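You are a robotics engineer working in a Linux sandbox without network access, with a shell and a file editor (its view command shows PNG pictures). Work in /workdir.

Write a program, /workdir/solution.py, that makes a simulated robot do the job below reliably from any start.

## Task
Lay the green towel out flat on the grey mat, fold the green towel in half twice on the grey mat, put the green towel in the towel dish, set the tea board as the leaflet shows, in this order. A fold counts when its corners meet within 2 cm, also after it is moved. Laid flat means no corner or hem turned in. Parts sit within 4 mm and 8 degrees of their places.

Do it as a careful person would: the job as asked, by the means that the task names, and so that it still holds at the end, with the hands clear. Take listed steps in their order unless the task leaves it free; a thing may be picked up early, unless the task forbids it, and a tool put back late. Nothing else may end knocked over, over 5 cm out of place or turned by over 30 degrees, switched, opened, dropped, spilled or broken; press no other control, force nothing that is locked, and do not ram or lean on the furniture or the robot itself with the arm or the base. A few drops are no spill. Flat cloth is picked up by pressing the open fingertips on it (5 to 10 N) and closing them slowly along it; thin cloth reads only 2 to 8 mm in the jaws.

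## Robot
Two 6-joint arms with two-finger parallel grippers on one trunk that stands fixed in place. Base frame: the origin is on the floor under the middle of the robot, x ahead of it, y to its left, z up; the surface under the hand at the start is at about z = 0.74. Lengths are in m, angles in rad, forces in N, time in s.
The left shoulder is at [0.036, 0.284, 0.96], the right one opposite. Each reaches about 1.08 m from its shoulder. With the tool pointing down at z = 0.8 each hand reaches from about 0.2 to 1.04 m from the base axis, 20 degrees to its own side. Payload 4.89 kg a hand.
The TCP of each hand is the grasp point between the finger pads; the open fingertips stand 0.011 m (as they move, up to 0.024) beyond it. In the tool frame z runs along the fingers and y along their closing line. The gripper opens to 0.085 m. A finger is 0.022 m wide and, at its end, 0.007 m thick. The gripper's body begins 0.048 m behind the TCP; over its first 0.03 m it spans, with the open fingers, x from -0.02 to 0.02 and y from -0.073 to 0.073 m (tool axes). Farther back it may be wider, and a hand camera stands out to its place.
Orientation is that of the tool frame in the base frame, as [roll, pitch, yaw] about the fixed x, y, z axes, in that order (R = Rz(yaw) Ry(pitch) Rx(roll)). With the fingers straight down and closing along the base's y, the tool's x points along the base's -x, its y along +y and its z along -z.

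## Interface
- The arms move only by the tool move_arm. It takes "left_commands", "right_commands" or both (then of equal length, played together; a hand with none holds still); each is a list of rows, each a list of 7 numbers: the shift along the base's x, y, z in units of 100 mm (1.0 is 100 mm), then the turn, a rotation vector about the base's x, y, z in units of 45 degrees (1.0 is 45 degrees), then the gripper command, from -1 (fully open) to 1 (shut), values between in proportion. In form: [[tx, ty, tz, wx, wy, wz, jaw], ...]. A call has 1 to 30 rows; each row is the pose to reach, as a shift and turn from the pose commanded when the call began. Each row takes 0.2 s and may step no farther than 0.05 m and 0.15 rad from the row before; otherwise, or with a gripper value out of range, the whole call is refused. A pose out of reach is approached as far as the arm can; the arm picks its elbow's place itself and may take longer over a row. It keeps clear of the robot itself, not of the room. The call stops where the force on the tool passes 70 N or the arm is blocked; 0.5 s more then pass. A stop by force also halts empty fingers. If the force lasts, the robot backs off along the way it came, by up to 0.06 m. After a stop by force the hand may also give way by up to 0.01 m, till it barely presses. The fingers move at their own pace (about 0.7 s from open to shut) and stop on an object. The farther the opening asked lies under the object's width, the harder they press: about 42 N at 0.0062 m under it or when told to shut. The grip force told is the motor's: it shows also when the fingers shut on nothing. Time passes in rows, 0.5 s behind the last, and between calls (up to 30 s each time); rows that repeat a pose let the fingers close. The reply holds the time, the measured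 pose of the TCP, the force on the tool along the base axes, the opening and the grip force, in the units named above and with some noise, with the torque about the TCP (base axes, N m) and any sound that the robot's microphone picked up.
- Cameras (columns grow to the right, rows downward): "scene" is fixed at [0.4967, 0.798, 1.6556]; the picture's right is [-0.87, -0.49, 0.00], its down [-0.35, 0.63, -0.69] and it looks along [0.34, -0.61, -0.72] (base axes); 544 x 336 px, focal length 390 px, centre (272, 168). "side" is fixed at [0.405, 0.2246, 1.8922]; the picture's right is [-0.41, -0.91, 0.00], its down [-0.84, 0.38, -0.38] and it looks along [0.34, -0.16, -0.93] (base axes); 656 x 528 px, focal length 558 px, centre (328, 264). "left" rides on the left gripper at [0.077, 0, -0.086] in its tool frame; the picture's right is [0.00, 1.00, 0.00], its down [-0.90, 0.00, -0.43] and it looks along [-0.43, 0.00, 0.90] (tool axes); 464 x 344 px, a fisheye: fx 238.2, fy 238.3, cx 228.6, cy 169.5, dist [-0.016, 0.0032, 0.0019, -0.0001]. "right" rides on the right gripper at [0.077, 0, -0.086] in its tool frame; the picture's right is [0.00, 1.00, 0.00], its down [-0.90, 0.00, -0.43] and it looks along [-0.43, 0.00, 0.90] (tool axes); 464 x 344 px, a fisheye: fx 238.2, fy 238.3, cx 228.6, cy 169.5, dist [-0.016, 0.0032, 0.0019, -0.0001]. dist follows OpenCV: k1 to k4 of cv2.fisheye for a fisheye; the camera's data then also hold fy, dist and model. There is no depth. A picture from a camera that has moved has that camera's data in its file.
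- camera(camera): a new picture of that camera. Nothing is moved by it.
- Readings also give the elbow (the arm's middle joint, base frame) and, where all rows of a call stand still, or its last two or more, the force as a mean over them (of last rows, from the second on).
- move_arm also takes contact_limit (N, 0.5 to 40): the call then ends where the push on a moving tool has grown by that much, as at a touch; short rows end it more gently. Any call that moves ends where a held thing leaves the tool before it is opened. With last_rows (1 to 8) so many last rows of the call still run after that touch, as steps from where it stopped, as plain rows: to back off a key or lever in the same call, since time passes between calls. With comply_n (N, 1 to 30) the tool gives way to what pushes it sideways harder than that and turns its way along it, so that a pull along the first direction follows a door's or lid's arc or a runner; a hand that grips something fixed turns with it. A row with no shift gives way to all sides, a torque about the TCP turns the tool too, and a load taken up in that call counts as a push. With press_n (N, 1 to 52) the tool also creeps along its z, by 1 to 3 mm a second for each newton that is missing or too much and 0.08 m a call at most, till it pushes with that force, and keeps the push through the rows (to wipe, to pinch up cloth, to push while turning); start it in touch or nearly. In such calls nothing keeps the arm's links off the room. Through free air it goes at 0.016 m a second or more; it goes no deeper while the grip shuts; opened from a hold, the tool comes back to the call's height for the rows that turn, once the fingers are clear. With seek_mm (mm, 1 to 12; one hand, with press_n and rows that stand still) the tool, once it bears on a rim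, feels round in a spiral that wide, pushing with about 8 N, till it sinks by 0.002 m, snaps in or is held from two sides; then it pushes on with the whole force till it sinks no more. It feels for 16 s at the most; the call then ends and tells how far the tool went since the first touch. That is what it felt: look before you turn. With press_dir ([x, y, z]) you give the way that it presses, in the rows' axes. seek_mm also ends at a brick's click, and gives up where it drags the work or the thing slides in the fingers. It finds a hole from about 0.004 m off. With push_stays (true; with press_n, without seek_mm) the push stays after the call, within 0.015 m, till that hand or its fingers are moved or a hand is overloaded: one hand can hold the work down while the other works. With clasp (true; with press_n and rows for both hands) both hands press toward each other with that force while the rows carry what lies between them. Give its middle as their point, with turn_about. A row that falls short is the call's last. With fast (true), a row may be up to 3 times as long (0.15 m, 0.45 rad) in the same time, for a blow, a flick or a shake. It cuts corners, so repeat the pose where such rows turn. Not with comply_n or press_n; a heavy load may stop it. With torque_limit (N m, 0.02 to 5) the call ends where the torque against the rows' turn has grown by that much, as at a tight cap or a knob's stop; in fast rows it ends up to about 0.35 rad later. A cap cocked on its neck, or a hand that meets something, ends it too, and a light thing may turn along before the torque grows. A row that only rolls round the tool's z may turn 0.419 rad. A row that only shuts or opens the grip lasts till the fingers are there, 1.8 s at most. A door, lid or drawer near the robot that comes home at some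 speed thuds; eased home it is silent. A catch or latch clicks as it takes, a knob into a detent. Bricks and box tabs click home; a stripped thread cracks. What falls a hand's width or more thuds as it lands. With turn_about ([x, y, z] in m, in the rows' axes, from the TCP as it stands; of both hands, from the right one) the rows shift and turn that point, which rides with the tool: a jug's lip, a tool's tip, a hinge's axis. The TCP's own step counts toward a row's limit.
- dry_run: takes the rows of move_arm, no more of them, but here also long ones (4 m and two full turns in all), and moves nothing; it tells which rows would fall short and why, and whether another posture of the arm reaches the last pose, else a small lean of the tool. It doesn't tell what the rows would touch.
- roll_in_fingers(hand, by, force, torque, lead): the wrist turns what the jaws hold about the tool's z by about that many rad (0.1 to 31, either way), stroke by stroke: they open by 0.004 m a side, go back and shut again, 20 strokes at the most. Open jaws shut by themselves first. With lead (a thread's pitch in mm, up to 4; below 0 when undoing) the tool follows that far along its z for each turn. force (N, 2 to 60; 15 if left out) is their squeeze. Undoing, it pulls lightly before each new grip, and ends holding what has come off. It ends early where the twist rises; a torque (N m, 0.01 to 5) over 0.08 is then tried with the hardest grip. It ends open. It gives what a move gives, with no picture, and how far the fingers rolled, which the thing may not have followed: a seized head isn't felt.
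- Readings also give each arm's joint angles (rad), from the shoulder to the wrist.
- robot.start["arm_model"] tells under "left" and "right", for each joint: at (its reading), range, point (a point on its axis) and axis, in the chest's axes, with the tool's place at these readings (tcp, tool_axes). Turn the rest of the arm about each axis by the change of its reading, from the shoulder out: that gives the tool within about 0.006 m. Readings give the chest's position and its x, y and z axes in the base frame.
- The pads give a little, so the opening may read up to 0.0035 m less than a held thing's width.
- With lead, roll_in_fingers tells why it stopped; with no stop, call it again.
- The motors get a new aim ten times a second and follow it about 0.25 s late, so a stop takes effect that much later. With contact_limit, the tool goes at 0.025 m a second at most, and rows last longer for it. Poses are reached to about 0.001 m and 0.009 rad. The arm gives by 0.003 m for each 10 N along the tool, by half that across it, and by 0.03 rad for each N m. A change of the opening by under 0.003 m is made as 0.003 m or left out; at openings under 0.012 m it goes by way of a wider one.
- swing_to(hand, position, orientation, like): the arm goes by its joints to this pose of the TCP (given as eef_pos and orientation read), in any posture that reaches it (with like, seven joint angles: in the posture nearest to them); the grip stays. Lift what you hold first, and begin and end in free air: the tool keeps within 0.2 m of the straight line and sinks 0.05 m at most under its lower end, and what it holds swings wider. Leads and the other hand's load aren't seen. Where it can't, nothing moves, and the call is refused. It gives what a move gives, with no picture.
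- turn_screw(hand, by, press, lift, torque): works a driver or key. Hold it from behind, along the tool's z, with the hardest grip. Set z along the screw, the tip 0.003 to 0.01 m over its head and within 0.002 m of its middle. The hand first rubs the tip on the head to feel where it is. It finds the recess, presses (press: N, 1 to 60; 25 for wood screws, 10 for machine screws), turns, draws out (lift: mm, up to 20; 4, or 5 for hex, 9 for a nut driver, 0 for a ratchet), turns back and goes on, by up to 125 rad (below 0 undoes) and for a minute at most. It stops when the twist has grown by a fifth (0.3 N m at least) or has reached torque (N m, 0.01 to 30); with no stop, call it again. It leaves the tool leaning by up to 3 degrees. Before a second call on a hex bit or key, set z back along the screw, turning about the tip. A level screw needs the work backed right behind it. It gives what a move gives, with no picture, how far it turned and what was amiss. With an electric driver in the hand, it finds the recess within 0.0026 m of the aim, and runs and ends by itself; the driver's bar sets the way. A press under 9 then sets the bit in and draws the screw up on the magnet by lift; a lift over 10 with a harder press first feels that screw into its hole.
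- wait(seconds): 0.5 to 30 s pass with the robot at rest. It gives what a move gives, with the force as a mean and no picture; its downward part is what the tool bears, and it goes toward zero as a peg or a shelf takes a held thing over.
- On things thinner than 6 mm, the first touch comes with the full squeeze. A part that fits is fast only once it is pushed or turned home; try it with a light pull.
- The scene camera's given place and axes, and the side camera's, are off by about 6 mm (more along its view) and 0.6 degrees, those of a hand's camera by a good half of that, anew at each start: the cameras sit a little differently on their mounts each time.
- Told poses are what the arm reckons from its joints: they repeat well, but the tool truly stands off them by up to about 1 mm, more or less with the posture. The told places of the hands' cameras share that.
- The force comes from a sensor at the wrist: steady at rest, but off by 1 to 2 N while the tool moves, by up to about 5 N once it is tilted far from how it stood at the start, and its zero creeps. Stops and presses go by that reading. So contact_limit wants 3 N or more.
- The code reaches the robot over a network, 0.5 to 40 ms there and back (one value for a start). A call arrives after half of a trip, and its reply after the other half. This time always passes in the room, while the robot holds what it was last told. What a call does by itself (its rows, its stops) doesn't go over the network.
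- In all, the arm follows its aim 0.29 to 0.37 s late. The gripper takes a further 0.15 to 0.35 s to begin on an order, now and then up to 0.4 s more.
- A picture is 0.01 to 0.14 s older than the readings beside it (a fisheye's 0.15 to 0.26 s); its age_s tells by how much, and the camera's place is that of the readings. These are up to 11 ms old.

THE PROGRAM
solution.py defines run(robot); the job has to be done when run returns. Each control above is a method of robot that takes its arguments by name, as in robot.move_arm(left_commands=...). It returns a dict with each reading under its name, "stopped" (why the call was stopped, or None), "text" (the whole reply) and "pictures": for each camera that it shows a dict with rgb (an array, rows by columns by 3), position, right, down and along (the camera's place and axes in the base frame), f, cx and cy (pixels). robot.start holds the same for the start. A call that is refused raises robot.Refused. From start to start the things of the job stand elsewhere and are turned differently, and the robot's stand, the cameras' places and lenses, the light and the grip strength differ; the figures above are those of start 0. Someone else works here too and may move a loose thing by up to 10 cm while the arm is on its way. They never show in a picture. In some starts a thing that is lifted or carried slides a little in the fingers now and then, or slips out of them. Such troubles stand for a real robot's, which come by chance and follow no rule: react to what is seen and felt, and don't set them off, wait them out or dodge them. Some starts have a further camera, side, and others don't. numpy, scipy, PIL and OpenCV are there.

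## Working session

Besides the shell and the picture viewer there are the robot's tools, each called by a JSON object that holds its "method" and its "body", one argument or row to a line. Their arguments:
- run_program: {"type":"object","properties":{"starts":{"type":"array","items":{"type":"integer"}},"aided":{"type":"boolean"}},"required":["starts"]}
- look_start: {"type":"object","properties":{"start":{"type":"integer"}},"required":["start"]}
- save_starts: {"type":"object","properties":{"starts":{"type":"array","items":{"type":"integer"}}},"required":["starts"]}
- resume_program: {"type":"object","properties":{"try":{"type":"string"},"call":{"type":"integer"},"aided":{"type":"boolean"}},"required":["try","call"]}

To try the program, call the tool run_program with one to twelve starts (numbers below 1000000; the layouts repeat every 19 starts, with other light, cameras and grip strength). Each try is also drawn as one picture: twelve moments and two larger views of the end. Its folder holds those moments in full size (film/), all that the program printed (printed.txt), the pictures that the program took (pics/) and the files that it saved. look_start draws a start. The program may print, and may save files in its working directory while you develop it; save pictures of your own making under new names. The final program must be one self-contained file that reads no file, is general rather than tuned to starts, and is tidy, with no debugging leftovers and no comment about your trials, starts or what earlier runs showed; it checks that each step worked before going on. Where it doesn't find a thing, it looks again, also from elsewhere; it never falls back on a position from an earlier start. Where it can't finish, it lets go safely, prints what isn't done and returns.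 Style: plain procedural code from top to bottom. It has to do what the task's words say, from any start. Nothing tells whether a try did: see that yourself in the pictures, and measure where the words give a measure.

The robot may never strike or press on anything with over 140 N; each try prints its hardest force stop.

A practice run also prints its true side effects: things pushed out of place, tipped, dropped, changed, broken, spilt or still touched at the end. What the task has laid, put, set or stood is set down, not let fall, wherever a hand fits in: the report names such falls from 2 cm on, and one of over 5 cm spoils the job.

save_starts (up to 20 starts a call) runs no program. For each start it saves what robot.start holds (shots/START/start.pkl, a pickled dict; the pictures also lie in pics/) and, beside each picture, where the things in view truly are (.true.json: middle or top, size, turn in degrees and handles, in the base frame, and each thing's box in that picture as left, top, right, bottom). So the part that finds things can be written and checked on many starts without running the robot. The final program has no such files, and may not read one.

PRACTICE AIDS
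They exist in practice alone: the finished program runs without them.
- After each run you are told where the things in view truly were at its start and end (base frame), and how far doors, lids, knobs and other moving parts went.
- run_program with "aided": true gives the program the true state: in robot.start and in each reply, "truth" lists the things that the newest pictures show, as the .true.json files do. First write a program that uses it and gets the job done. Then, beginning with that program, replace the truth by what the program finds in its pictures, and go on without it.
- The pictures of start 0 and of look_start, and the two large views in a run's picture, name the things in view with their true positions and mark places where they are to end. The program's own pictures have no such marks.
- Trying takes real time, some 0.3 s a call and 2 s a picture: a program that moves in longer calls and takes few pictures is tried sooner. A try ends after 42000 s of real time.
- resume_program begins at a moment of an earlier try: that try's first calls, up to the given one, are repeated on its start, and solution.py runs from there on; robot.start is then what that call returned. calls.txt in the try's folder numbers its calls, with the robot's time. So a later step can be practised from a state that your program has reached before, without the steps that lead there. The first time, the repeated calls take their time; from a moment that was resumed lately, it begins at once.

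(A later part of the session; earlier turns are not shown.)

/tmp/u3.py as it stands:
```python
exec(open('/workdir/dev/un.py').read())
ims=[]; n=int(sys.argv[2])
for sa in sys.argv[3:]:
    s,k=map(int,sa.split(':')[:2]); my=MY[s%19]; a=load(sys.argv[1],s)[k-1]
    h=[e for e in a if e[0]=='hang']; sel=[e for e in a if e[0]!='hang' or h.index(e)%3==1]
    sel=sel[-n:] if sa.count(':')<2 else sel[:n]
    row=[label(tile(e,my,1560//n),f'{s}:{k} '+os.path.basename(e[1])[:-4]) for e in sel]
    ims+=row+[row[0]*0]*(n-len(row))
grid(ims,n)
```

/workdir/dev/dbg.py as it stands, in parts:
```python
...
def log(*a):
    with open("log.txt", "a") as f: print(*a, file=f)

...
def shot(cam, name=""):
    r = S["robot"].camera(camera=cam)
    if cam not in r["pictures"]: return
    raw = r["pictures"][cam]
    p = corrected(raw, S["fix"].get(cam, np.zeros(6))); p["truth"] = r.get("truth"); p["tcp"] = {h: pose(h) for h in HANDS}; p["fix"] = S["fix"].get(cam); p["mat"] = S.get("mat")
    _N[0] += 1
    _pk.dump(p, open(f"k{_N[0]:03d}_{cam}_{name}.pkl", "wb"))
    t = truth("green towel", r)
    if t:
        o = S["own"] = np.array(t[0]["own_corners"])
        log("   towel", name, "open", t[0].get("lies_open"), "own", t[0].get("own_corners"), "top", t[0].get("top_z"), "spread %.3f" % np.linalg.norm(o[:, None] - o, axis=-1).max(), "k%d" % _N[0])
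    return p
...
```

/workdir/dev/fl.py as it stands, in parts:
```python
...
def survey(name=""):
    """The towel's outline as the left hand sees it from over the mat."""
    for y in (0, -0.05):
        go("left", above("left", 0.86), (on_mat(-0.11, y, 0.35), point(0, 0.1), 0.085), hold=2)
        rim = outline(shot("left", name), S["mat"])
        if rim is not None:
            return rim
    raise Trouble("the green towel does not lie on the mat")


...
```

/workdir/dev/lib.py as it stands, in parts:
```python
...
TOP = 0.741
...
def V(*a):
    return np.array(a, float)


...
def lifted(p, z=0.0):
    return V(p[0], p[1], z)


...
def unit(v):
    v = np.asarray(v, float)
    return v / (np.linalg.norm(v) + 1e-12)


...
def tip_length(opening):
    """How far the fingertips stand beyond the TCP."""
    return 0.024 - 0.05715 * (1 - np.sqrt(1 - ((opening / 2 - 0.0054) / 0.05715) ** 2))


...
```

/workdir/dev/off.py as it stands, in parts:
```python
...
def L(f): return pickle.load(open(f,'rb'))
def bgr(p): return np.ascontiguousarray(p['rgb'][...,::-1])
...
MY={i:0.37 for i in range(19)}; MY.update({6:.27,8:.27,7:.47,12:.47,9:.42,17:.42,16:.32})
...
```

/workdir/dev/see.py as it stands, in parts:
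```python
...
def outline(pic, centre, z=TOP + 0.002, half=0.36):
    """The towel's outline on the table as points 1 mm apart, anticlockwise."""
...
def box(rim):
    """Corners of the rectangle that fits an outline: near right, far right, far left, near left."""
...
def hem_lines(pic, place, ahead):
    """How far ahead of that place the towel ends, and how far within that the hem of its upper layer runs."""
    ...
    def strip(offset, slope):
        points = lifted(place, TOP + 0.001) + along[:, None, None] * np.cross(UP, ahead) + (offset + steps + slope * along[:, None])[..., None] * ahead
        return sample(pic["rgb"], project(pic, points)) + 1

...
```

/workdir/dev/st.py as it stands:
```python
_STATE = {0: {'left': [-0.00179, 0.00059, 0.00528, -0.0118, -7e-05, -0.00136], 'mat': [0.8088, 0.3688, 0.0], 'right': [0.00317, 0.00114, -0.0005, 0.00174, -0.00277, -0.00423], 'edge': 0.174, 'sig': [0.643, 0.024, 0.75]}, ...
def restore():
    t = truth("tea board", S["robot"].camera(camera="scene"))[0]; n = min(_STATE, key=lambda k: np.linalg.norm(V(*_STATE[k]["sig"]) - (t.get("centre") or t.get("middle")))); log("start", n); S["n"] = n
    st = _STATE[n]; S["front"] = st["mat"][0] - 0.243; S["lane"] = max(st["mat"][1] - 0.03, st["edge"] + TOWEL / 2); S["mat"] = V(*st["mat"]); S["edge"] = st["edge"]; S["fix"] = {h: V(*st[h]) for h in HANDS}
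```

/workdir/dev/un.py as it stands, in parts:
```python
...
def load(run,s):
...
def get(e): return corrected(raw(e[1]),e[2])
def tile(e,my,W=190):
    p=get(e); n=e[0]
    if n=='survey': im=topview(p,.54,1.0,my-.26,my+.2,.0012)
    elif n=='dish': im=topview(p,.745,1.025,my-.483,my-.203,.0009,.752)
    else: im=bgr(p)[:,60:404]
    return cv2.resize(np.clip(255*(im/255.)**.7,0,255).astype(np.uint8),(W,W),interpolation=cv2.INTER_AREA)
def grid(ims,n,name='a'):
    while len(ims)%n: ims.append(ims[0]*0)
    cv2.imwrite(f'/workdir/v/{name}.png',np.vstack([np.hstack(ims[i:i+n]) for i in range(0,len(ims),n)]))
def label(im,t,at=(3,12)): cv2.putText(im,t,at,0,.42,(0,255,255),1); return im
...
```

View /workdir/v/a.png

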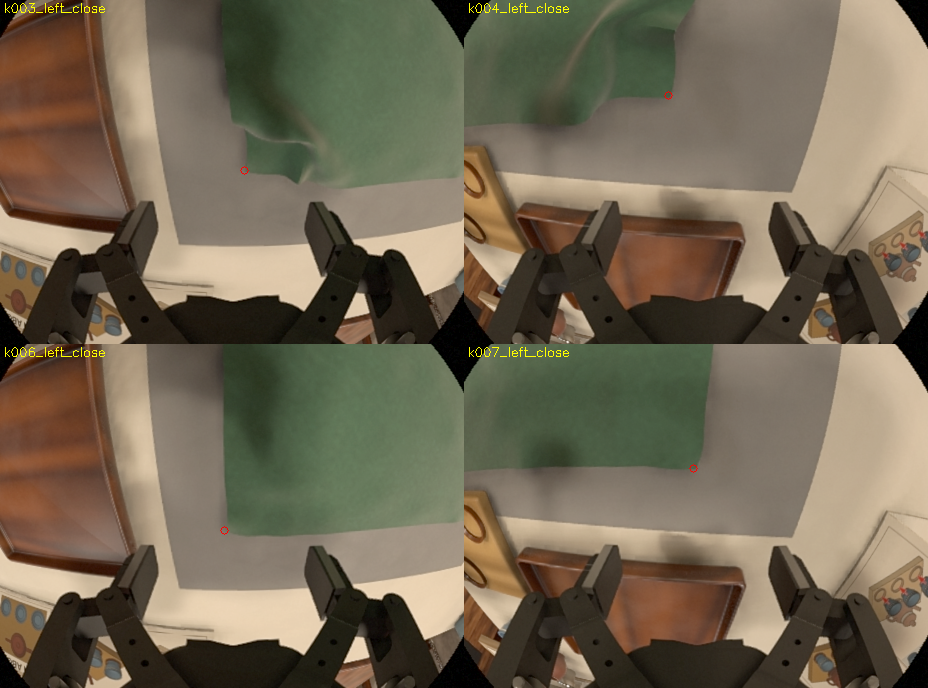

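```bash
cd /workdir; cat > /tmp/u6.py <<'E'
exec(open('/workdir/dev/un.py').read())
ims=[]
for sa in sys.argv[2:]:
    s,k=map(int,sa.split(':')); my=MY[s%19]; a=load(sys.argv[1],s)[k-1]
    e=[e for e in a if e[0]=='survey'][-1]; rim=outline(get(e),V(.81,my,0)); c=box(rim)
    ims.append(label(tile(e,my,310),sa+' %s'%(np.linalg.norm(c[[1,3]]-c[0],axis=1)*1000).round().astype(int)))
grid(ims,5)
E
rm -f v/a.png; python3 /tmp/u6.py 080 133:4 133:10 133:12 135:2 137:10 143:4 144:2 144:4 144:13 137:12 140:1 141:2 137:5 143:9 144:11 136:3 136:5 143:5 143:6 133:11
```

```text
(no output)
```

View /workdir/v/a.png

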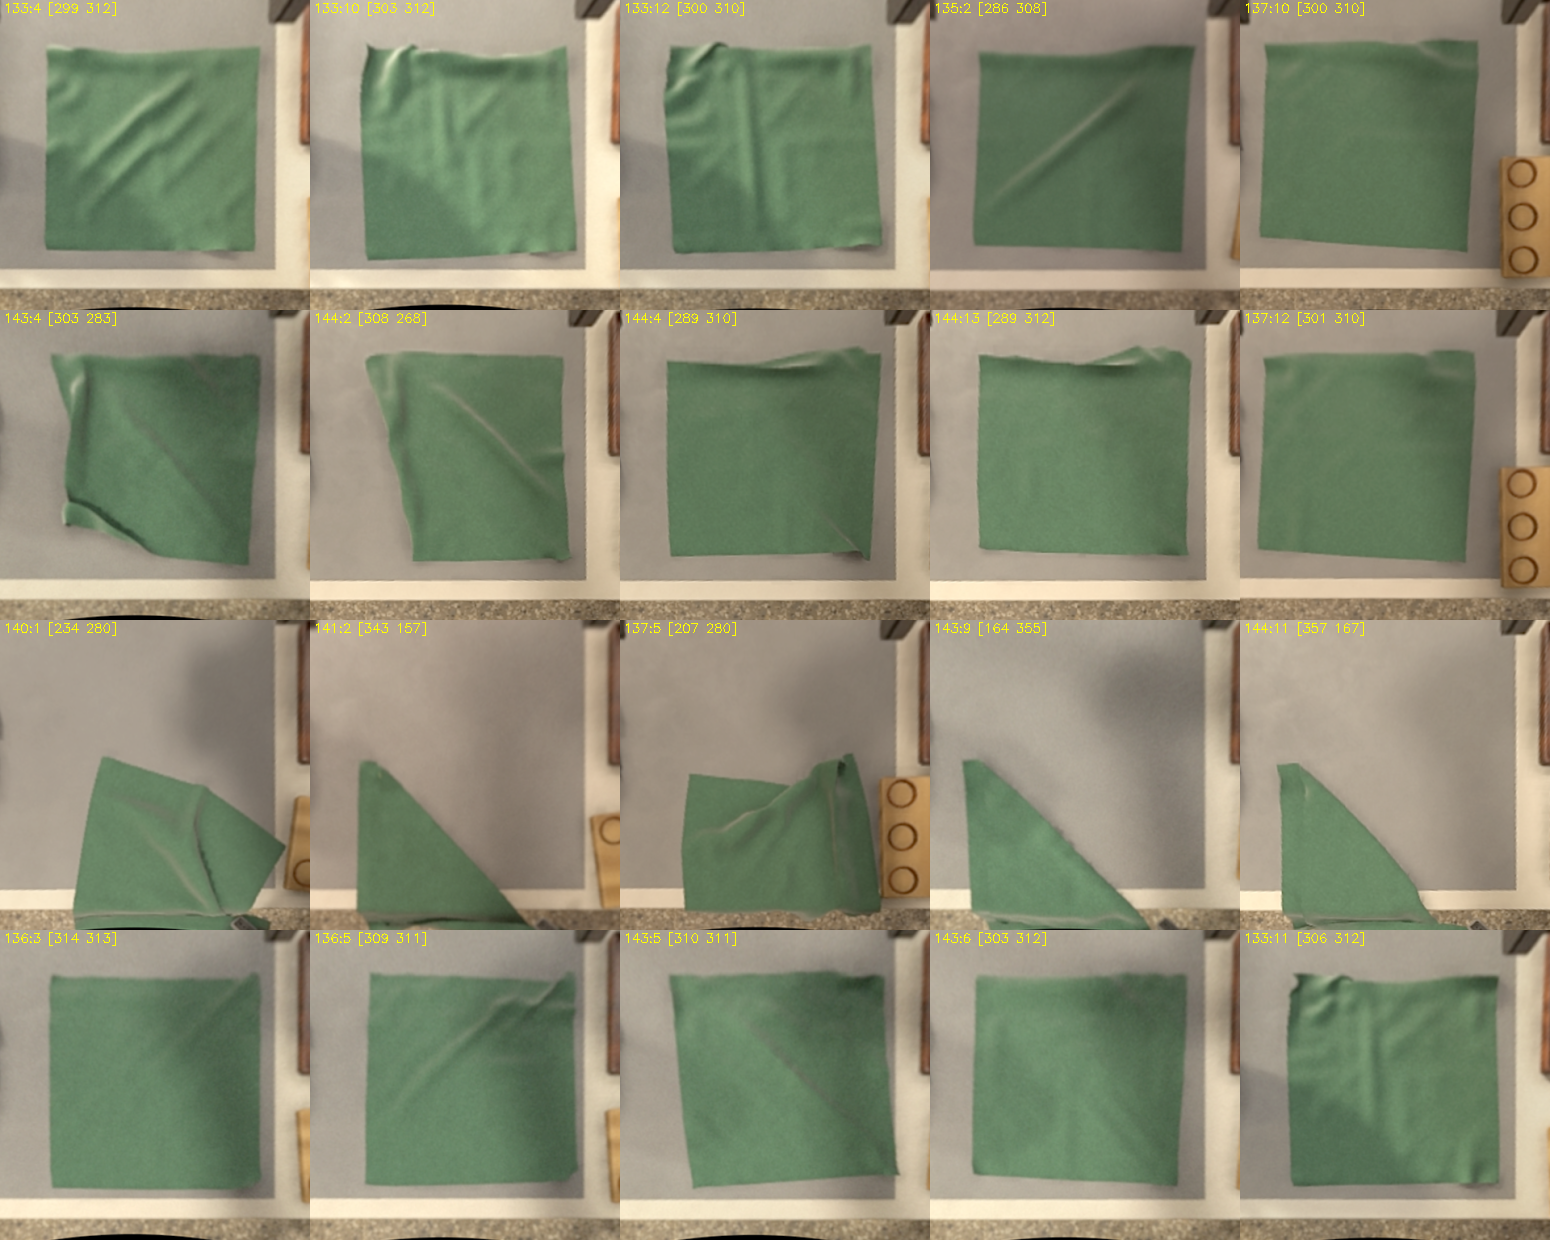

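```bash
cd /workdir && cat > /tmp/w.py <<'E'
import sys,glob,re,ast,numpy as np
for run in sys.argv[1:]:
  for d in sorted(glob.glob(f'/workdir/runs/{run}_start*')):
    out={}; last=''
    def flush():
        if 'one' in out or 'apex' in out: print(d[-12:].replace('start',''),' '.join(f'{k}={v}' for k,v in out.items()))
        out.clear()
    for l in open(d+'/log.txt'):
        m=re.match(r'\s+towel (\w+) open (\S+) own (\[.*\]\]) top (\S+)',l)
        if m:
            last=m[1]; o=np.array(ast.literal_eval(m[3])); D=np.sort(np.linalg.norm(o[:,None]-o,axis=-1)[np.triu_indices(4,1)])
            if last=='one': out['one']=int(D[1]*1000)
            if last=='sheet': out['sh']=int(D[0]*100)
            if last in('two','dish'): out[last]=int(D[-1]*1000)
        if l.startswith('RESULT'):
            k={'triangle':'apex','walk':'p1','stood':'p2','cornermat':'p3','two':'p3'}.get(last)
            if k: out[k]=out.get(k,'')+','.join('%.1f'%(1000*v) for v in ast.literal_eval(l[7:]).values())+';'
        if l.startswith('TROUBLE'): flush()
    flush()
E
python3 /tmp/w.py 075 078 079; head -c 600 runs/080_start141/calls.txt
```

```text
/075_76 apex=2.9; sh=26 p1=2.9,2.1; one=6
/075_76 apex=2.3; sh=25
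/075_76 apex=2.3; sh=26 p1=2.3,2.3; one=8
/075_76 apex=2.1; sh=26 p1=2.3,2.3; one=15
/075_76 apex=1.6; sh=26 p1=2.3,2.3; one=16
/075_76 apex=2.1; sh=27 p1=2.3,2.3; one=6
/075_78 apex=2.9; sh=26 p1=2.9,2.9; one=4 p2=3.6,3.2; two=14 p3=3.6; dish=19
/075_79 apex=2.5; sh=26 p1=2.5,2.5; one=22 p2=3.5,2.0; two=14 p3=3.2; dish=13
/075_80 apex=2.4; sh=26 p1=0.0,2.9;
/075_80 apex=2.9; sh=26
/075_80 apex=2.9; sh=26 p1=2.4,2.9; one=7 p2=3.6,1.9; two=16 p3=4.0; dish=18
/075_81 apex=2.8; sh=25 p1=2.8,2.8; one=4 p2=2.8,2.8; two=34 p3=3.1; dish=31
/075_82 apex=2.4; sh=26 p1=2.9,2.4; one=9 p2=2.9,7.7; two=15 p3=3.6; dish=11
/075_83 apex=2.8; sh=25 p1=2.8,2.0; one=15
/075_83 apex=2.5; sh=27 p1=2.8,2.0; one=42
/075_83 apex=1.7; sh=14
/075_83 apex=2.8; sh=23 p1=2.5,2.8; one=32
/075_83 apex=2.5; sh=27 p1=2.8,2.0; one=50
/075_83 apex=2.5; sh=25 p1=2.8,2.8; one=14 p2=0.0,2.0;1.7;
/075_85 apex=5.1; sh=3
/075_86 apex=2.7; sh=26 p1=2.7,2.4; one=4 p2=3.2,2.4; two=21 p3=2.4; dish=19
/075_88 apex=2.0; sh=25 p1=2.9,2.0; one=7 p2=3.3,2.9;
/075_92 apex=2.7; sh=26 p1=2.7,2.7; one=42
/075_92 apex=2.7; sh=26 p1=2.7,2.3; one=40
/075_92 apex=2.7; sh=26 p1=2.7,1.9; one=45
/075_92 apex=2.3; sh=27
/075_92 apex=2.7; sh=26
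/075_92 apex=2.7; sh=25 p1=2.7,2.3; one=40
078_102 apex=2.5; sh=26 p1=2.5,2.1; one=15 p2=3.2,2.9; two=15 p3=3.2; dish=12
078_103 apex=2.5; sh=26 p1=2.8,2.8; one=4 p2=4.3,1.9; two=12 p3=3.1; dish=11
078_104 apex=2.3; sh=26 p1=2.7,2.3; one=9 p2=3.2,3.2; two=17 p3=2.3; dish=25
078_106 apex=2.3; sh=26 p1=2.9,2.9; one=4 p2=2.9,2.9; two=20 p3=2.3; dish=20
078_107 apex=2.2; sh=26 p1=3.0,2.2; one=10 p2=1.9,2.2; two=218
078_107 apex=3.0; sh=26 p1=3.0,2.2; one=22 p2=3.3,3.0; two=28 p3=1.5; dish=28
078_108 apex=2.9; sh=14
078_108 apex=2.9; sh=26 p1=2.3,2.3; one=5 p2=3.6,2.3; two=14 p3=3.1; dish=15
078_109 apex=2.3; sh=26 p1=2.3,2.3; one=7 p2=4.4,2.3; two=18 p3=3.7; dish=14
078_110 apex=2.4; sh=26 p1=2.7,2.7; one=8 p2=2.7,1.9; two=15 p3=3.2; dish=13
078_111 apex=2.3; sh=26 p1=2.3,2.3; one=6 p2=3.0,6.5; two=12 p3=2.7; dish=17
078_112 apex=2.8; sh=26 p1=2.8,2.4; one=5 p2=4.1,3.6; two=16 p3=3.6; dish=18
078_113 apex=2.8; sh=26 p1=2.5,2.8; one=17 p2=3.1,1.9; two=20 p3=3.1; dish=16
/078_99 apex=2.7; sh=25 p1=2.4,2.4; one=9 p2=3.6,3.3; two=15 p3=2.7; dish=25
079_114 apex=2.8; sh=26 p1=2.4,2.4; one=3 p2=2.8,2.0; two=18 p3=3.2; dish=19
079_114 apex=2.4; sh=25 p1=2.8,2.4; one=2 p2=3.2,2.8; two=22
079_114 apex=2.4; sh=25
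079_114 apex=2.4; sh=24 p1=2.8,2.8; one=6 p2=2.4,2.4; two=215
079_114 apex=2.4; sh=24
079_114 apex=2.0; sh=18
079_114 apex=2.8; sh=25 p1=2.8,2.4; one=16 p2=2.4,2.4; two=52
079_115 apex=2.3; sh=26 p1=2.3,2.7; one=5 p2=3.6,3.2; two=17 p3=3.6; dish=14
079_116 apex=0.0;2.5; sh=26 p1=2.5,2.1; one=7 p2=3.2,2.9; two=16 p3=3.6; dish=16
079_117 apex=2.9; sh=26
079_117 apex=2.9; sh=26 p1=2.4,2.9; one=5 p2=1.9,2.9; two=36 p3=3.2; dish=29
079_118 apex=2.7; sh=26 p1=2.7,2.7; one=5 p2=4.0,2.7; two=16 p3=2.7; dish=18
079_118 apex=2.3; sh=25 p1=2.7,2.7; one=7 p2=2.7,2.3; two=22
079_118 apex=2.7; sh=28 p1=2.7,2.7; one=6 p2=4.0,2.1; two=16 p3=2.7; dish=15
079_118 apex=2.3; sh=26 p1=2.7,2.3; one=9 p2=3.2,2.7; two=13 p3=3.2; dish=12
079_119 apex=2.8; sh=26 p1=2.5,2.5; one=5 p2=3.9,2.8; two=13 p3=3.9; dish=16
079_120 apex=2.2; sh=26 p1=2.2,2.2; one=3 p2=4.8,6.7; two=13 p3=6.3; dish=10
079_122 apex=2.5; sh=26 p1=2.7,2.5; one=10 p2=2.7,2.5; two=14 p3=2.7; dish=12
079_126 apex=2.4; sh=25 p1=2.8,2.4; one=3 p2=4.4,3.6; two=10 p3=3.6; dish=5
079_128 apex=2.4; sh=26 p1=2.4,2.4; one=5 p2=3.2,2.4; two=15
079_128 apex=3.5; sh=3
079_128 apex=1.3; sh=29 p1=2.4,1.9; one=6 p2=4.8,1.9; two=12 p3=2.4; dish=18
079_128 apex=2.4; sh=27 p1=2.4,2.4; one=7 p2=2.4,2.4; two=196
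079_128 apex=4.0;
079_128 apex=2.4; sh=27 p1=2.4,2.4; one=11 p2=2.9,1.9; two=21 p3=3.2; dish=24
079_128 apex=2.4; sh=27 p1=2.4,2.4; one=5 p2=3.2,2.4; two=22
079_130 apex=1.7; sh=29 p1=2.9,2.3; one=4 p2=3.2,7.5; two=16 p3=3.5; dish=14
079_130 apex=2.9; sh=25 p1=2.9,2.3; one=7 p2=4.1,2.0; two=15 p3=3.2; dish=12
079_131 apex=2.4; sh=26 p1=2.7,2.4; one=8 p2=2.4,2.0; two=167
079_131 apex=2.7; sh=26 p1=2.7,2.4; one=4 p2=3.6,2.4; two=14 p3=2.0; dish=11
1 1.1 s move_arm
2 2.8 s move_arm
3 2.8 s camera
4 6.5 s move_arm
5 6.5 s camera
6 10.1 s move_arm
7 10.1 s camera
8 12.4 s move_arm
9 12.4 s camera
10 15.9 s move_arm
11 15.9 s camera
12 19.5 s move_arm
13 22.6 s move_arm
14 22.6 s camera
15 25.9 s move_arm
16 25.9 s camera
17 31.4 s move_arm
18 31.5 s camera
19 35.2 s move_arm
20 35.2 s camera
21 38.0 s move_arm
22 38.0 s camera
23 40.3 s move_arm
24 42.1 s move_arm
25 43.6 s move_arm
26 45.1 s move_arm
27 46.6 s move_arm
28 51.9 s move_arm
29 53.2 s move_arm
30 58.6 s move_arm
31 63.7 s move_arm
32 63.8 s camera
33 65.7 s move_arm
34 65.7 s
```

```bash
cd /workdir && cat > /tmp/w2.py <<'E'
exec(open('/workdir/dev/un.py').read())
import ast
rows=[]
for run in sys.argv[1:]:
  for d in sorted(glob.glob(f'/workdir/runs/{run}_start*')):
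    hs=[]; last=''; ks={}; w=None
    for l in open(d+'/log.txt'):
        m=re.match(r'\s+towel (\w+) open .* k(\d+)$',l)
        if m:
            last=m[1]; ks[last]=glob.glob(d+'/k%03d_*'%int(m[2]))[0]
            if last=='one': hs=[]
            if last=='lifted' and w: rows.append((w,d[-12:],hs,dict(ks))); w=None
        m=re.match(r'\s+hem end (\S+) slope (\S+) bare (\S+) contrast (\S+)',l)
        if m: hs.append('e%.0f s%s b%.1f c%s'%(float(m[1])*1000,m[2],float(m[3])*1000,m[4]))
        if l.startswith('RESULT') and last=='stood': w=ast.literal_eval(l[7:])['left']
rows.sort(key=lambda r:r[0]); ims=[]
for r in rows: print(r[0],r[1],len(r[2]),r[2][-2:])
for r in rows[:5]+rows[-3:]:
    for n in ('hem','stood','lifted'):
        im=bgr(L(r[3][n]))[100:300,100:360]; im=np.clip(255*(im/np.percentile(im,97))**.8,0,255).astype(np.uint8)
        ims.append(label(im,f'{r[1]} {r[0]}'))
grid(ims,6)
E
rm -f v/a.png; python3 /tmp/w2.py 078 079
```

```text
Traceback (most recent call last):
  File "/tmp/w2.py", line 15, in <module>
    if l.startswith('RESULT') and last=='stood': w=ast.literal_eval(l[7:])['left']
                                                   ~~~~~~~~~~~~~~~~~~~~~~~^^^^^^^^
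KeyError: 'left'
```

View /workdir/v/a.png

```text
The path /workdir/v/a.png does not exist. Please provide a valid path.
```

```bash
cd /workdir && sed -i "s/\['left'\]/['l']/" /tmp/w2.py; rm -f v/a.png; python3 /tmp/w2.py 078 079
```

```text
0.0019 078_start107 3 ['e-4 s0.01 b10.9 c8.0', 'e2 s-0.01 b6.1 c7.8']
0.0019 079_start117 3 ['e-3 s0.02 b13.9 c7.8', 'e0 s0.03 b10.6 c7.1']
0.0024 079_start114 3 ['e-1 s-0.03 b8.5 c8.0', 'e0 s-0.00 b6.4 c2.1']
0.0024 079_start114 3 ['e-4 s-0.02 b13.6 c7.9', 'e-0 s-0.01 b4.9 c7.3']
0.0024 079_start128 3 ['e-4 s0.02 b9.1 c6.1', 'e1 s-0.00 b4.6 c7.1']
0.0024 079_start131 3 ['e-2 s-0.03 b8.5 c8.0', 'e0 s-0.01 b3.4 c7.2']
0.0027 078_start110 3 ['e-4 s-0.01 b11.2 c7.7', 'e-0 s-0.00 b4.3 c7.9']
0.0027 079_start118 3 ['e-5 s-0.03 b8.2 c7.3', 'e0 s-0.02 b3.4 c6.5']
0.0027 079_start122 3 ['e-3 s-0.05 b10.6 c6.2', 'e0 s-0.01 b5.2 c5.1']
0.0028 079_start114 4 ['e0 s0.02 b9.4 c7.5', 'e0 s0.01 b4.6 c7.5']
0.0029 078_start106 4 ['e-2 s-0.00 b8.5 c7.8', 'e0 s-0.00 b3.7 c6.0']
0.0029 079_start128 3 ['e-3 s0.02 b11.5 c5.8', 'e1 s0.01 b7.0 c6.8']
0.003 078_start111 3 ['e-5 s-0.00 b10.9 c7.9', 'e1 s0.01 b5.5 c5.0']
0.0031 078_start113 3 ['e-4 s-0.00 b15.1 c4.9', 'e0 s-0.00 b7.6 c4.4']
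0.0032 078_start102 4 ['e0 s0.03 b10.3 c8.0', 'e0 s0.01 b6.4 c7.8']
0.0032 078_start104 4 ['e0 s0.01 b9.7 c7.9', 'e-1 s-0.00 b4.3 c7.4']
0.0032 079_start114 4 ['e0 s-0.02 b10.6 c6.4', 'e0 s-0.01 b5.8 c7.9']
0.0032 079_start116 4 ['e0 s0.01 b8.2 c8.0', 'e-1 s-0.00 b4.9 c7.5']
0.0032 079_start118 4 ['e0 s-0.01 b10.0 c7.8', 'e1 s-0.01 b6.4 c6.2']
0.0032 079_start128 3 ['e-3 s-0.01 b12.1 c7.9', 'e0 s-0.01 b7.3 c6.6']
0.0032 079_start128 3 ['e-4 s-0.00 b10.0 c7.5', 'e1 s-0.00 b5.5 c7.2']
0.0032 079_start130 3 ['e-6 s0.01 b12.1 c7.1', 'e1 s-0.00 b7.0 c8.0']
0.0033 078_start107 3 ['e-5 s0.01 b8.5 c8.0', 'e2 s-0.01 b5.2 c7.0']
0.0036 078_start108 3 ['e-5 s0.02 b12.1 c7.2', 'e1 s-0.00 b5.5 c7.9']
0.0036 /078_start99 3 ['e-2 s-0.01 b9.7 c8.0', 'e1 s-0.00 b5.2 c8.0']
0.0036 079_start115 4 ['e0 s-0.03 b8.2 c8.0', 'e-0 s-0.01 b4.6 c6.7']
0.0036 079_start131 4 ['e-1 s-0.01 b9.7 c7.7', 'e0 s-0.00 b4.9 c7.3']
0.0039 079_start119 3 ['e-4 s-0.02 b8.5 c8.0', 'e0 s-0.01 b4.0 c7.2']
0.004 079_start118 3 ['e-3 s-0.01 b12.7 c8.0', 'e-0 s-0.00 b5.8 c8.0']
0.004 079_start118 4 ['e0 s-0.02 b9.1 c8.0', 'e1 s-0.00 b4.3 c7.5']
0.0041 078_start112 3 ['e-4 s-0.02 b10.9 c7.1', 'e1 s0.01 b4.3 c8.0']
0.0041 079_start130 3 ['e-3 s-0.01 b11.8 c6.7', 'e1 s-0.01 b6.1 c8.0']
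0.0043 078_start103 3 ['e-4 s-0.01 b11.2 c8.0', 'e1 s-0.00 b7.3 c8.0']
0.0044 078_start109 3 ['e-3 s-0.01 b13.6 c7.9', 'e-1 s-0.01 b7.3 c6.3']
0.0044 079_start126 3 ['e-4 s-0.02 b8.8 c8.0', 'e-1 s-0.02 b5.5 c7.4']
0.0048 079_start120 3 ['e-4 s-0.00 b10.9 c7.9', 'e-0 s-0.00 b5.2 c5.2']
0.0048 079_start128 4 ['e0 s0.03 b9.4 c6.5', 'e1 s0.01 b5.5 c5.5']
```

View /workdir/v/a.png

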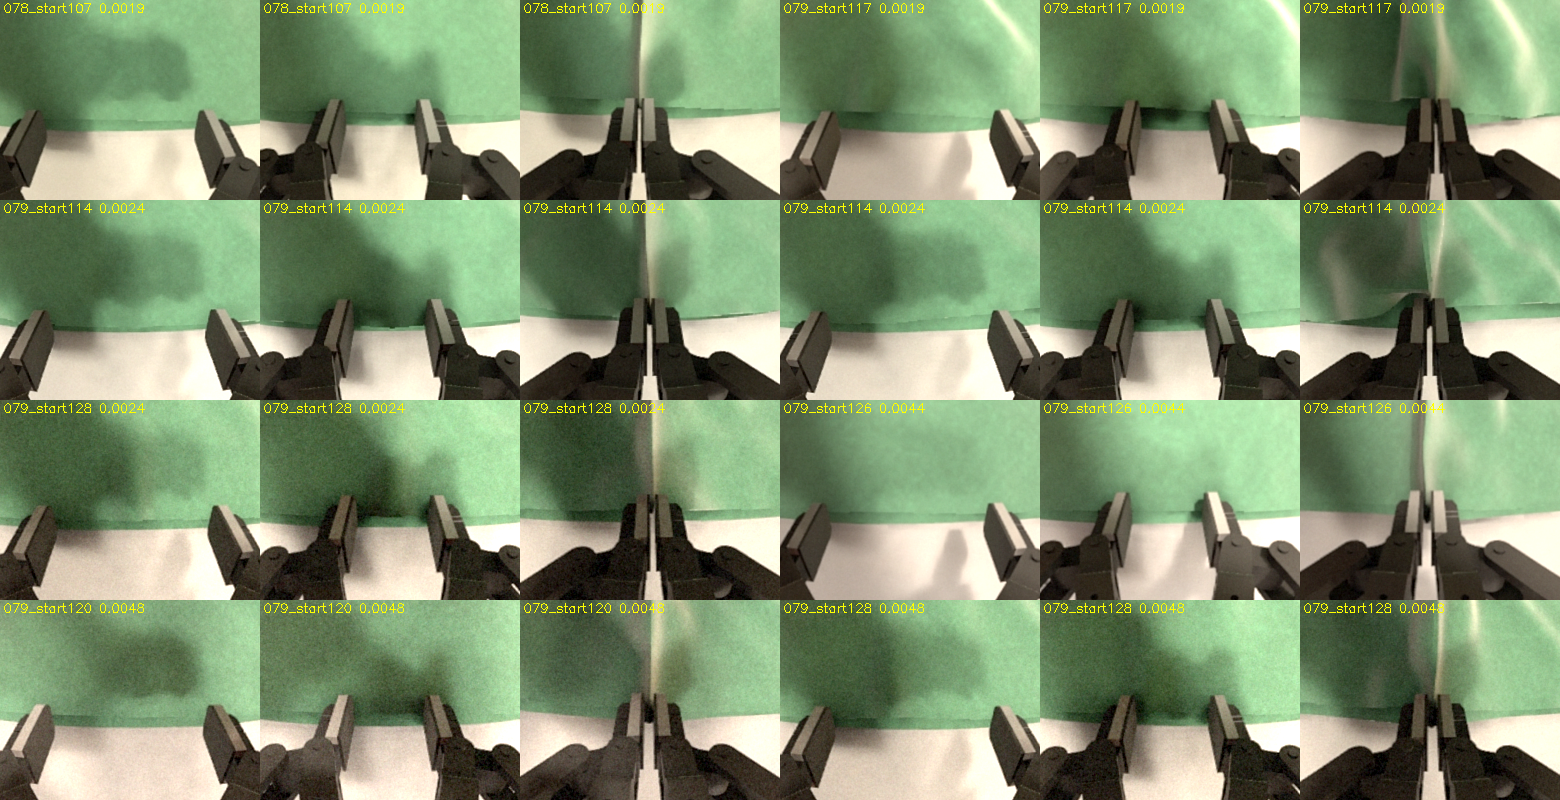

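```bash
cd /workdir && cat > /tmp/w3.py <<'E'
src=open('/tmp/w2.py').read().split('rows.sort')[0]
src=src.replace("        if l.startswith('RESULT')","        if 'share l' in l: ks['share']=l.split('share l')[1].strip()\n        if l.startswith('RESULT')")
exec(src)
rows.sort(key=lambda r:r[0]); LOG=[]; log=lambda *a:LOG.append(a[0])
for w,d,hs,ks in rows:
    P=[L(ks[n]) for n in('stood','lifted')]; a,b=[np.array(T(p,'green towel')[0]['own_corners']) for p in P]
    o=np.argsort(a[:,1]); r=sorted(o[:2],key=lambda i:a[i,2]); l=sorted(o[2:],key=lambda i:a[i,2])
    p,R=P[0]['tcp']['left']; c=p+R[:,2]*tip_length(.04)-R[:,0]*.011
    e,bare=hem_lines(P[0],lifted(c),unit(lifted(-R[:,2])))
    f=lambda i:'%3.0f'%((b-a)[i,1]*1000)
    print('%.1f'%(w*1000),d[-12:].replace('start',''),hs[-2].split()[2],hs[-1].split()[2],'bot',f(r[0]),f(l[0]),'top',f(r[1]),f(l[1]),'in %.1f'%(e*1000),'z %.1f'%((c[2]-TOP)*1000),ks['share'][:20])
E
python3 /tmp/w3.py 078 079
```

```text
1.9 078_107 b10.9 b6.1 bot   5  -5 top  18 -15 in 0.0 z 1.1 -0.15 F9.2 rise0.0 z
1.9 079_117 b13.9 b10.6 bot  18 -16 top  17 -17 in 1.2 z 1.2 -0.54 F6.0 rise0.0 z
2.4 079_114 b8.5 b6.4 bot   5  -5 top  14 -19 in 1.5 z 2.3 0.20 F6.1 rise0.0 z0
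2.4 079_114 b13.6 b4.9 bot  19 -21 top  24 -19 in 1.8 z 1.5 0.21 F6.2 rise0.0 z0
2.4 079_128 b9.1 b4.6 bot  15 -21 top  21 -18 in 1.8 z 0.4 0.42 F6.9 rise0.4 z0
2.4 079_131 b8.5 b3.4 bot  14 -20 top  19 -19 in 1.8 z 0.5 0.13 F9.9 rise0.0 z0
2.7 078_110 b11.2 b4.3 bot  17 -20 top  16 -20 in 1.8 z 0.4 -0.11 F6.0 rise0.0 z
2.7 079_118 b8.2 b3.4 bot  21 -16 top  22 -18 in 0.6 z 1.2 0.20 F7.5 rise-1.2 z
2.7 079_122 b10.6 b5.2 bot  20 -18 top  19 -15 in 1.2 z 0.1 -0.18 F10.6 rise0.0 
2.8 079_114 b9.4 b4.6 bot  18 -19 top  18 -20 in 1.2 z 1.0 -0.35 F5.3 rise0.0 z
2.9 078_106 b8.5 b3.7 bot  20 -18 top  21 -19 in 1.2 z 0.3 -0.55 F10.5 rise0.0 
2.9 079_128 b11.5 b7.0 bot  16 -19 top  18 -19 in 0.9 z 1.3 -0.14 F5.1 rise0.6 z
3.0 078_111 b10.9 b5.5 bot  16 -20 top  17 -18 in 1.2 z 1.0 0.23 F5.4 rise0.5 z0
3.1 078_113 b15.1 b7.6 bot  18 -19 top  18 -18 in 0.6 z 1.6 0.43 F8.8 rise0.3 z0
3.2 078_102 b10.3 b6.4 bot  22 -16 top  22 -16 in 1.5 z 0.9 -0.44 F5.1 rise0.2 z
3.2 078_104 b9.7 b4.3 bot  21 -19 top  23 -20 in 1.2 z 0.3 0.18 F6.8 rise0.0 z0
3.2 079_114 b10.6 b5.8 bot  21 -18 top  19 -19 in 0.9 z 1.6 -0.48 F7.5 rise-1.3 
3.2 079_116 b8.2 b4.9 bot  23 -16 top  20 -18 in 1.5 z 1.6 -0.45 F7.0 rise0.0 z
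3.2 079_118 b10.0 b6.4 bot  19 -17 top  17 -18 in 1.2 z 0.4 -0.29 F7.0 rise0.0 z
3.2 079_128 b12.1 b7.3 bot  20 -19 top  19 -18 in 1.2 z 0.3 -0.17 F5.5 rise-0.5 
3.2 079_128 b10.0 b5.5 bot  18 -19 top  17 -20 in 1.2 z 0.5 -0.44 F5.7 rise0.0 z
3.2 079_130 b12.1 b7.0 bot  19 -15 top  20 -17 in 1.2 z 1.8 0.06 F9.5 rise0.0 z0
3.3 078_107 b8.5 b5.2 bot  20 -18 top  23 -16 in 1.2 z 1.9 -0.49 F8.8 rise0.0 z
3.6 078_108 b12.1 b5.5 bot  19 -14 top  18 -16 in 1.2 z 2.0 -0.54 F7.2 rise-0.9 
3.6 /078_99 b9.7 b5.2 bot  19 -17 top  18 -17 in 0.6 z 1.5 -0.28 F10.1 rise0.0 
3.6 079_115 b8.2 b4.6 bot  19 -18 top  18 -21 in 2.7 z 0.3 -0.03 F6.8 rise0.0 z
3.6 079_131 b9.7 b4.9 bot  20 -19 top  20 -18 in 1.8 z 0.2 0.46 F7.3 rise0.4 z0
3.9 079_119 b8.5 b4.0 bot  18 -20 top  17 -18 in 0.9 z 1.7 -0.38 F7.7 rise0.0 z
4.0 079_118 b12.7 b5.8 bot  19 -17 top  20 -18 in 1.8 z 0.3 0.43 F8.5 rise0.0 z0
4.0 079_118 b9.1 b4.3 bot  18 -19 top  19 -20 in 1.8 z 0.4 -0.03 F6.2 rise0.0 z
4.1 078_112 b10.9 b4.3 bot  21 -13 top  20 -12 in 1.2 z 2.6 0.19 F6.2 rise0.0 z0
4.1 079_130 b11.8 b6.1 bot  22 -16 top  21 -16 in 1.2 z 1.8 0.27 F9.3 rise0.0 z0
4.3 078_103 b11.2 b7.3 bot  18 -20 top  17 -19 in 1.5 z 0.2 -0.48 F7.4 rise0.0 z
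4.4 078_109 b13.6 b7.3 bot  18 -17 top  17 -19 in 0.3 z 1.7 0.19 F6.2 rise0.0 z0
4.4 079_126 b8.8 b5.5 bot  22 -16 top  20 -16 in 1.2 z 0.8 0.26 F6.6 rise-1.3 z
4.8 079_120 b10.9 b5.2 bot  17 -19 top  16 -17 in 1.5 z 0.4 -0.09 F5.7 rise-0.6 
4.8 079_128 b9.4 b5.5 bot  17 -21 top  16 -18 in 0.6 z 1.6 -0.50 F6.0 rise0.6 z
```

```bash
cd /workdir && cat /tmp/st.py | head -40; cat > /tmp/lay.py <<'E'
import sys,glob,re,ast,numpy as np
rows=[]
for run in sys.argv[1:]:
  for d in sorted(glob.glob(f'/workdir/runs/{run}_start*')):
    st={}; last=''
    for l in list(open(d+'/log.txt'))+['TROUBLE']:
        m=re.match(r'\s+towel (\w+) open (\S+) own (\[.*\]\]) top (\S+)',l)
        if m:
            last=m[1]; o=np.array(ast.literal_eval(m[3])); st.setdefault(last+'0',o); st[last]=o
        if l.startswith('RESULT') and last in('stood','cornermat','two'): st['p2' if last=='stood' else 'p3']=ast.literal_eval(l[7:]).get('l',0)*1000
        if l.startswith('TROUBLE'):
            if 'two' in st and np.ptp(st['two'][:,0])<.08:
                a=st['stood']; o=np.argsort(a[:,1]); z=st['two0'][:,2]; r=sorted(o[:2],key=lambda i:z[i]); l=sorted(o[2:],key=lambda i:z[i])
                o=r+l if z[r].mean()<z[l].mean() else l+r
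                def f(n):
                    if n not in st: return ''
                    q=st[n][o]; ref=q[1:3].mean(0); D=np.linalg.norm(q[:,None]-q,axis=-1)*1000
                    return '| all %2.0f low3 %2.0f '%(D.max(),D[:3,:3].max())+' '.join('%3.0f,%3.0f'%tuple((c-ref)[:2]*1000) for c in q[[0,2,3]])
                rows.append((st['p2'],'%.1f %s %s %.1f %s'%(st['p2'],d[-12:].replace('start',''),f('two0'),st.get('p3',0),f('dish0'))))
            st={}
for r in sorted(rows): print(r[1])
E
python3 /tmp/lay.py 075 078 079
```

```text
import sys,glob,re,ast,numpy as np
rows=[]
for run in sys.argv[1:]:
  for d in sorted(glob.glob(f'/workdir/runs/{run}_start*')):
    cur=None
    for l in open(d+'/log.txt'):
        m=re.match(r'\s+towel (\w+) open \S+ own (\[\[.*\]\])',l)
        if m:
            o=np.array(ast.literal_eval(m[2]))*1000
            if m[1]=='one':
                cur={'s':run+':'+d.split('start')[1],'bare':[],'w':''}; rows.append(cur)
            if m[1]=='walk': flatc=o; cur=None
            if cur is not None: cur.setdefault(m[1],o); cur['flat']=flatc
        b=re.match(r'\s+hem end (\S+) slope (\S+) bare (\S+) contrast (\S+)',l)
        if b and cur: cur['bare'].append(float(b[3])*1000*(float(b[4])>3.5))
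        if cur and l.startswith('RESULT') and not cur['w']: cur['w']=' '.join('%.1f'%(float(x)*1000) for x in re.findall(r'[\d.]+',l))
out=[]
for c in rows:
    if 'two' not in c or np.ptp(c['two'],axis=0).max()>45: continue
    f=c['flat']; i=lambda v:int(np.argmax(f@v)); nl,nr,fl,fr=i([-1,1,0]),i([-1,-1,0]),i([1,1,0]),i([1,-1,0])
    T,I2,B,I1=fl,nl,fr,nr
    g=lambda n,a,b,k:(c[n][a]-c[n][b])[k] if n in c else np.nan
    out.append([c['s'],c['w'],g('one',T,I2,0),g('one',B,I1,0),g('staggered',T,I2,0),g('staggered',B,I1,0),([np.nan]*2+c['bare'])[-2],g('lifted',T,I2,0),g('hung',T,I2,1),g('hung',B,I1,1),g('two',T,I2,1),g('two',I1,I2,1),g('two',B,I2,1),g('dish',T,I2,1),g('dish',I1,I2,1),g('dish',B,I2,1),g('two',T,I2,0),g('two',I1,I2,0),g('two',B,I2,0),g('two',T,B,2)])
print('                  oneL oneR stgL stgR bare lift hngT hngB | twoT  I1   B |dishT  I1    B | xT  xI1  xB  dz')
for r in sorted(out,key=lambda r:r[10]): print('%-8s%-8s'%tuple(r[:2]),*['%4.0f'%v for v in r[2:]])
A=np.array([r[2:] for r in out]); print('mean            ',*['%4.0f'%v for v in np.nanmean(A,0)]); print('sd              ',*['%4.0f'%v for v in np.nanstd(A,0)])
print('corr twoT       ',*['%4.1f'%np.corrcoef(A[~np.isnan(A[:,k]),k],A[~np.isnan(A[:,k]),8])[0,1] for k in range(A.shape[1])])
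1.9 078_107 | all 219 low3 213  42,121  -1, 88  41,127 0.0 
1.9 079_117 | all 36 low3 33   1, 20  -2, 13   2, 22 3.2 | all 29 low3 29  -6, 16   2, 14  -4, 13
2.4 079_114 | all 215 low3 206  34, 93  35, 97 -20,-111 0.0 
2.4 079_114 | all 53 low3 46 -16,  3 -22, -7 -24,-19 0.0 
2.4 079_131 | all 167 low3 104 -34,-95  -2,  5 -22,-162 0.0 
2.7 078_110 | all 15 low3 13  10, -7  -1, -1   1,-10 3.2 | all 14 low3 12  10, -1  -1, -4   2, -6
2.7 079_118 | all 23 low3 23 -10, -3 -10, -6   2,  5 0.0 
2.7 079_122 | all 14 low3 14  12, -2  -2, -2   2, -3 2.7 | all 12 low3 12  10,  3  -1, -2   4, -1
2.8 /075_81 | all 35 low3 35   5, 24   2, 10  -3, -3 3.1 | all 31 low3 31   8, 21   4,  3   2, -7
2.8 079_114 | all 18 low3 15  -6,  2  -7,  1  -4,-13 3.2 | all 20 low3 14  -4, -1  -5, -5  -3,-13
2.9 /075_82 | all 15 low3 15  -8, -2  -7, -2   1, -1 3.6 | all 12 low3 12  -4, -0  -5, -3   3, -2
2.9 078_106 | all 21 low3 21  15,  9  -1, -3   5,  5 2.3 | all 20 low3 20  10, 11   0, -5   7,  2
2.9 079_128 | all 22 low3 22   8,-14   0, -6  -3, -8 3.2 | all 25 low3 23  11,  7   1, -9   0, -8
3.0 078_111 | all 13 low3 12   9, -1  -2, -4  -2, -5 2.7 | all 17 low3 17   6,  7  -2, -8  -1, -8
3.1 078_113 | all 21 low3 21  14,-15   0, -1   1,-12 3.1 | all 17 low3 17  13,-11   1,  1   1, -8
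3.2 /075_86 | all 22 low3 14  -4,  1  -7, -1  -4,-18 2.4 | all 19 low3 10  -3, -1  -4, -3  -3,-14
3.2 078_102 | all 15 low3 12  -5, -6  -5,  4  -5, -5 3.2 | all 13 low3  9  -3, -7  -2,  2  -1, -5
3.2 078_104 | all 17 low3 17  13,  7  -1, -3   7, -1 2.3 | all 25 low3 25  11, 16   1, -7  10, -6
3.2 079_114 | all 23 low3 14  14, -1   0, -1   0,-18 0.0 
3.2 079_116 | all 17 low3 12  11, -2  -0,  0   2,-15 3.6 | all 16 low3  8   5,  4   0, -1   1,-11
3.2 079_118 | all 14 low3 11   6, -5   0,  5   2, -7 3.2 | all 13 low3  9   4, -1   1,  4   3, -3
3.2 079_128 | all 16 low3 15   8,-12  -2, -1   0,-15 0.0 
3.2 079_128 | all 22 low3 22   8,-12  -1, -8  -2,-12 0.0 
3.2 079_130 | all 17 low3 17  -3,  6  -8,  4  -7, -7 3.5 | all 14 low3 11  -1,  2  -5, -2  -6, -7
3.3 078_107 | all 28 low3 17  -6, -4  -5,  7   4, -2 1.5 | all 29 low3  5  -5, -3  -1,  1   9, -7
3.5 /075_79 | all 15 low3 15  11, -9  -2, -3   2, -5 3.2 | all 14 low3 14   9,  2  -1, -7   4, -5
3.6 /075_78 | all 14 low3  9   8, -4   0,  1  -1,-13 3.6 | all 19 low3  7   4,  4   0, -1   1,-14
3.6 /075_80 | all 17 low3 14  -6, -4  -7,  3  -3, 11 4.0 | all 18 low3 18  -6,  2  -7, -6  -3,  0
3.6 /078_99 | all 16 low3 16  13,  3  -1, -4   2, -6 2.7 | all 25 low3 24  12, 15  -1, -4   2, -5
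3.6 078_108 | all 15 low3  8   4, -5   0,  0  -2,-14 3.1 | all 16 low3  5   1,  1   1, -1   0,-13
3.6 079_115 | all 18 low3 12  -6,  0  -6,  0  -5,-10 3.6 | all 14 low3  9  -3, -4  -2, -3  -2, -9
3.6 079_131 | all 14 low3 14  -2, -3  -7, -1  -3,  1 2.0 | all 11 low3 11  -2, -8  -6, -2  -6,  1
3.9 079_119 | all 14 low3  9   6, -5   0, -2   0,-12 3.9 | all 16 low3  9   5,  2   0, -2   0,-12
4.0 079_118 | all 16 low3 16  12, -3  -3,  3   2,  5 2.7 | all 15 low3 15  12,  2  -0,  2   4,  3
4.0 079_118 | all 17 low3 17  -6,  4  -8, -2  -3, -4 2.7 | all 18 low3 18  -4,  3  -6, -6  -2, -7
4.1 078_112 | all 16 low3 16  -7, -1  -8, -3  -2, 10 3.6 | all 18 low3 18  -7,  1  -6, -7  -1, -0
4.1 079_130 | all 15 low3 13  12, -2  -1,  2   0, -3 3.2 | all 13 low3 11  10,  4   0,  1   3, -2
4.3 078_103 | all 12 low3 12  -5,  0  -6,  1  -4,  0 3.1 | all 11 low3 11  -3, -2  -4, -3   3, -3
4.4 078_109 | all 19 low3 15   6,-11  -1, -3  -3,  4 3.7 | all 14 low3 13   3, -9   2, -2  -4,  1
4.4 079_126 | all 10 low3 10   7, -3  -1,  2   2, -2 3.6 | all  6 low3  6   5,  3   0,  1   4, -2
4.8 079_120 | all 13 low3 13   7, -4  -2,  6   1,  6 6.3 | all 11 low3 10   7, -2  -1,  4   3,  6
4.8 079_128 | all 13 low3 12   8, -2  -1, -5  -1, -1 2.4 | all 19 low3 19   4,  7   1, -9  -2, -6
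```

```bash
cd /workdir; rm -f v/a.png; python3 /tmp/u3.py 080 8 135:1 133:7 137:9 143:3 144:1 141:1 140:2
```

```text
(no output)
```

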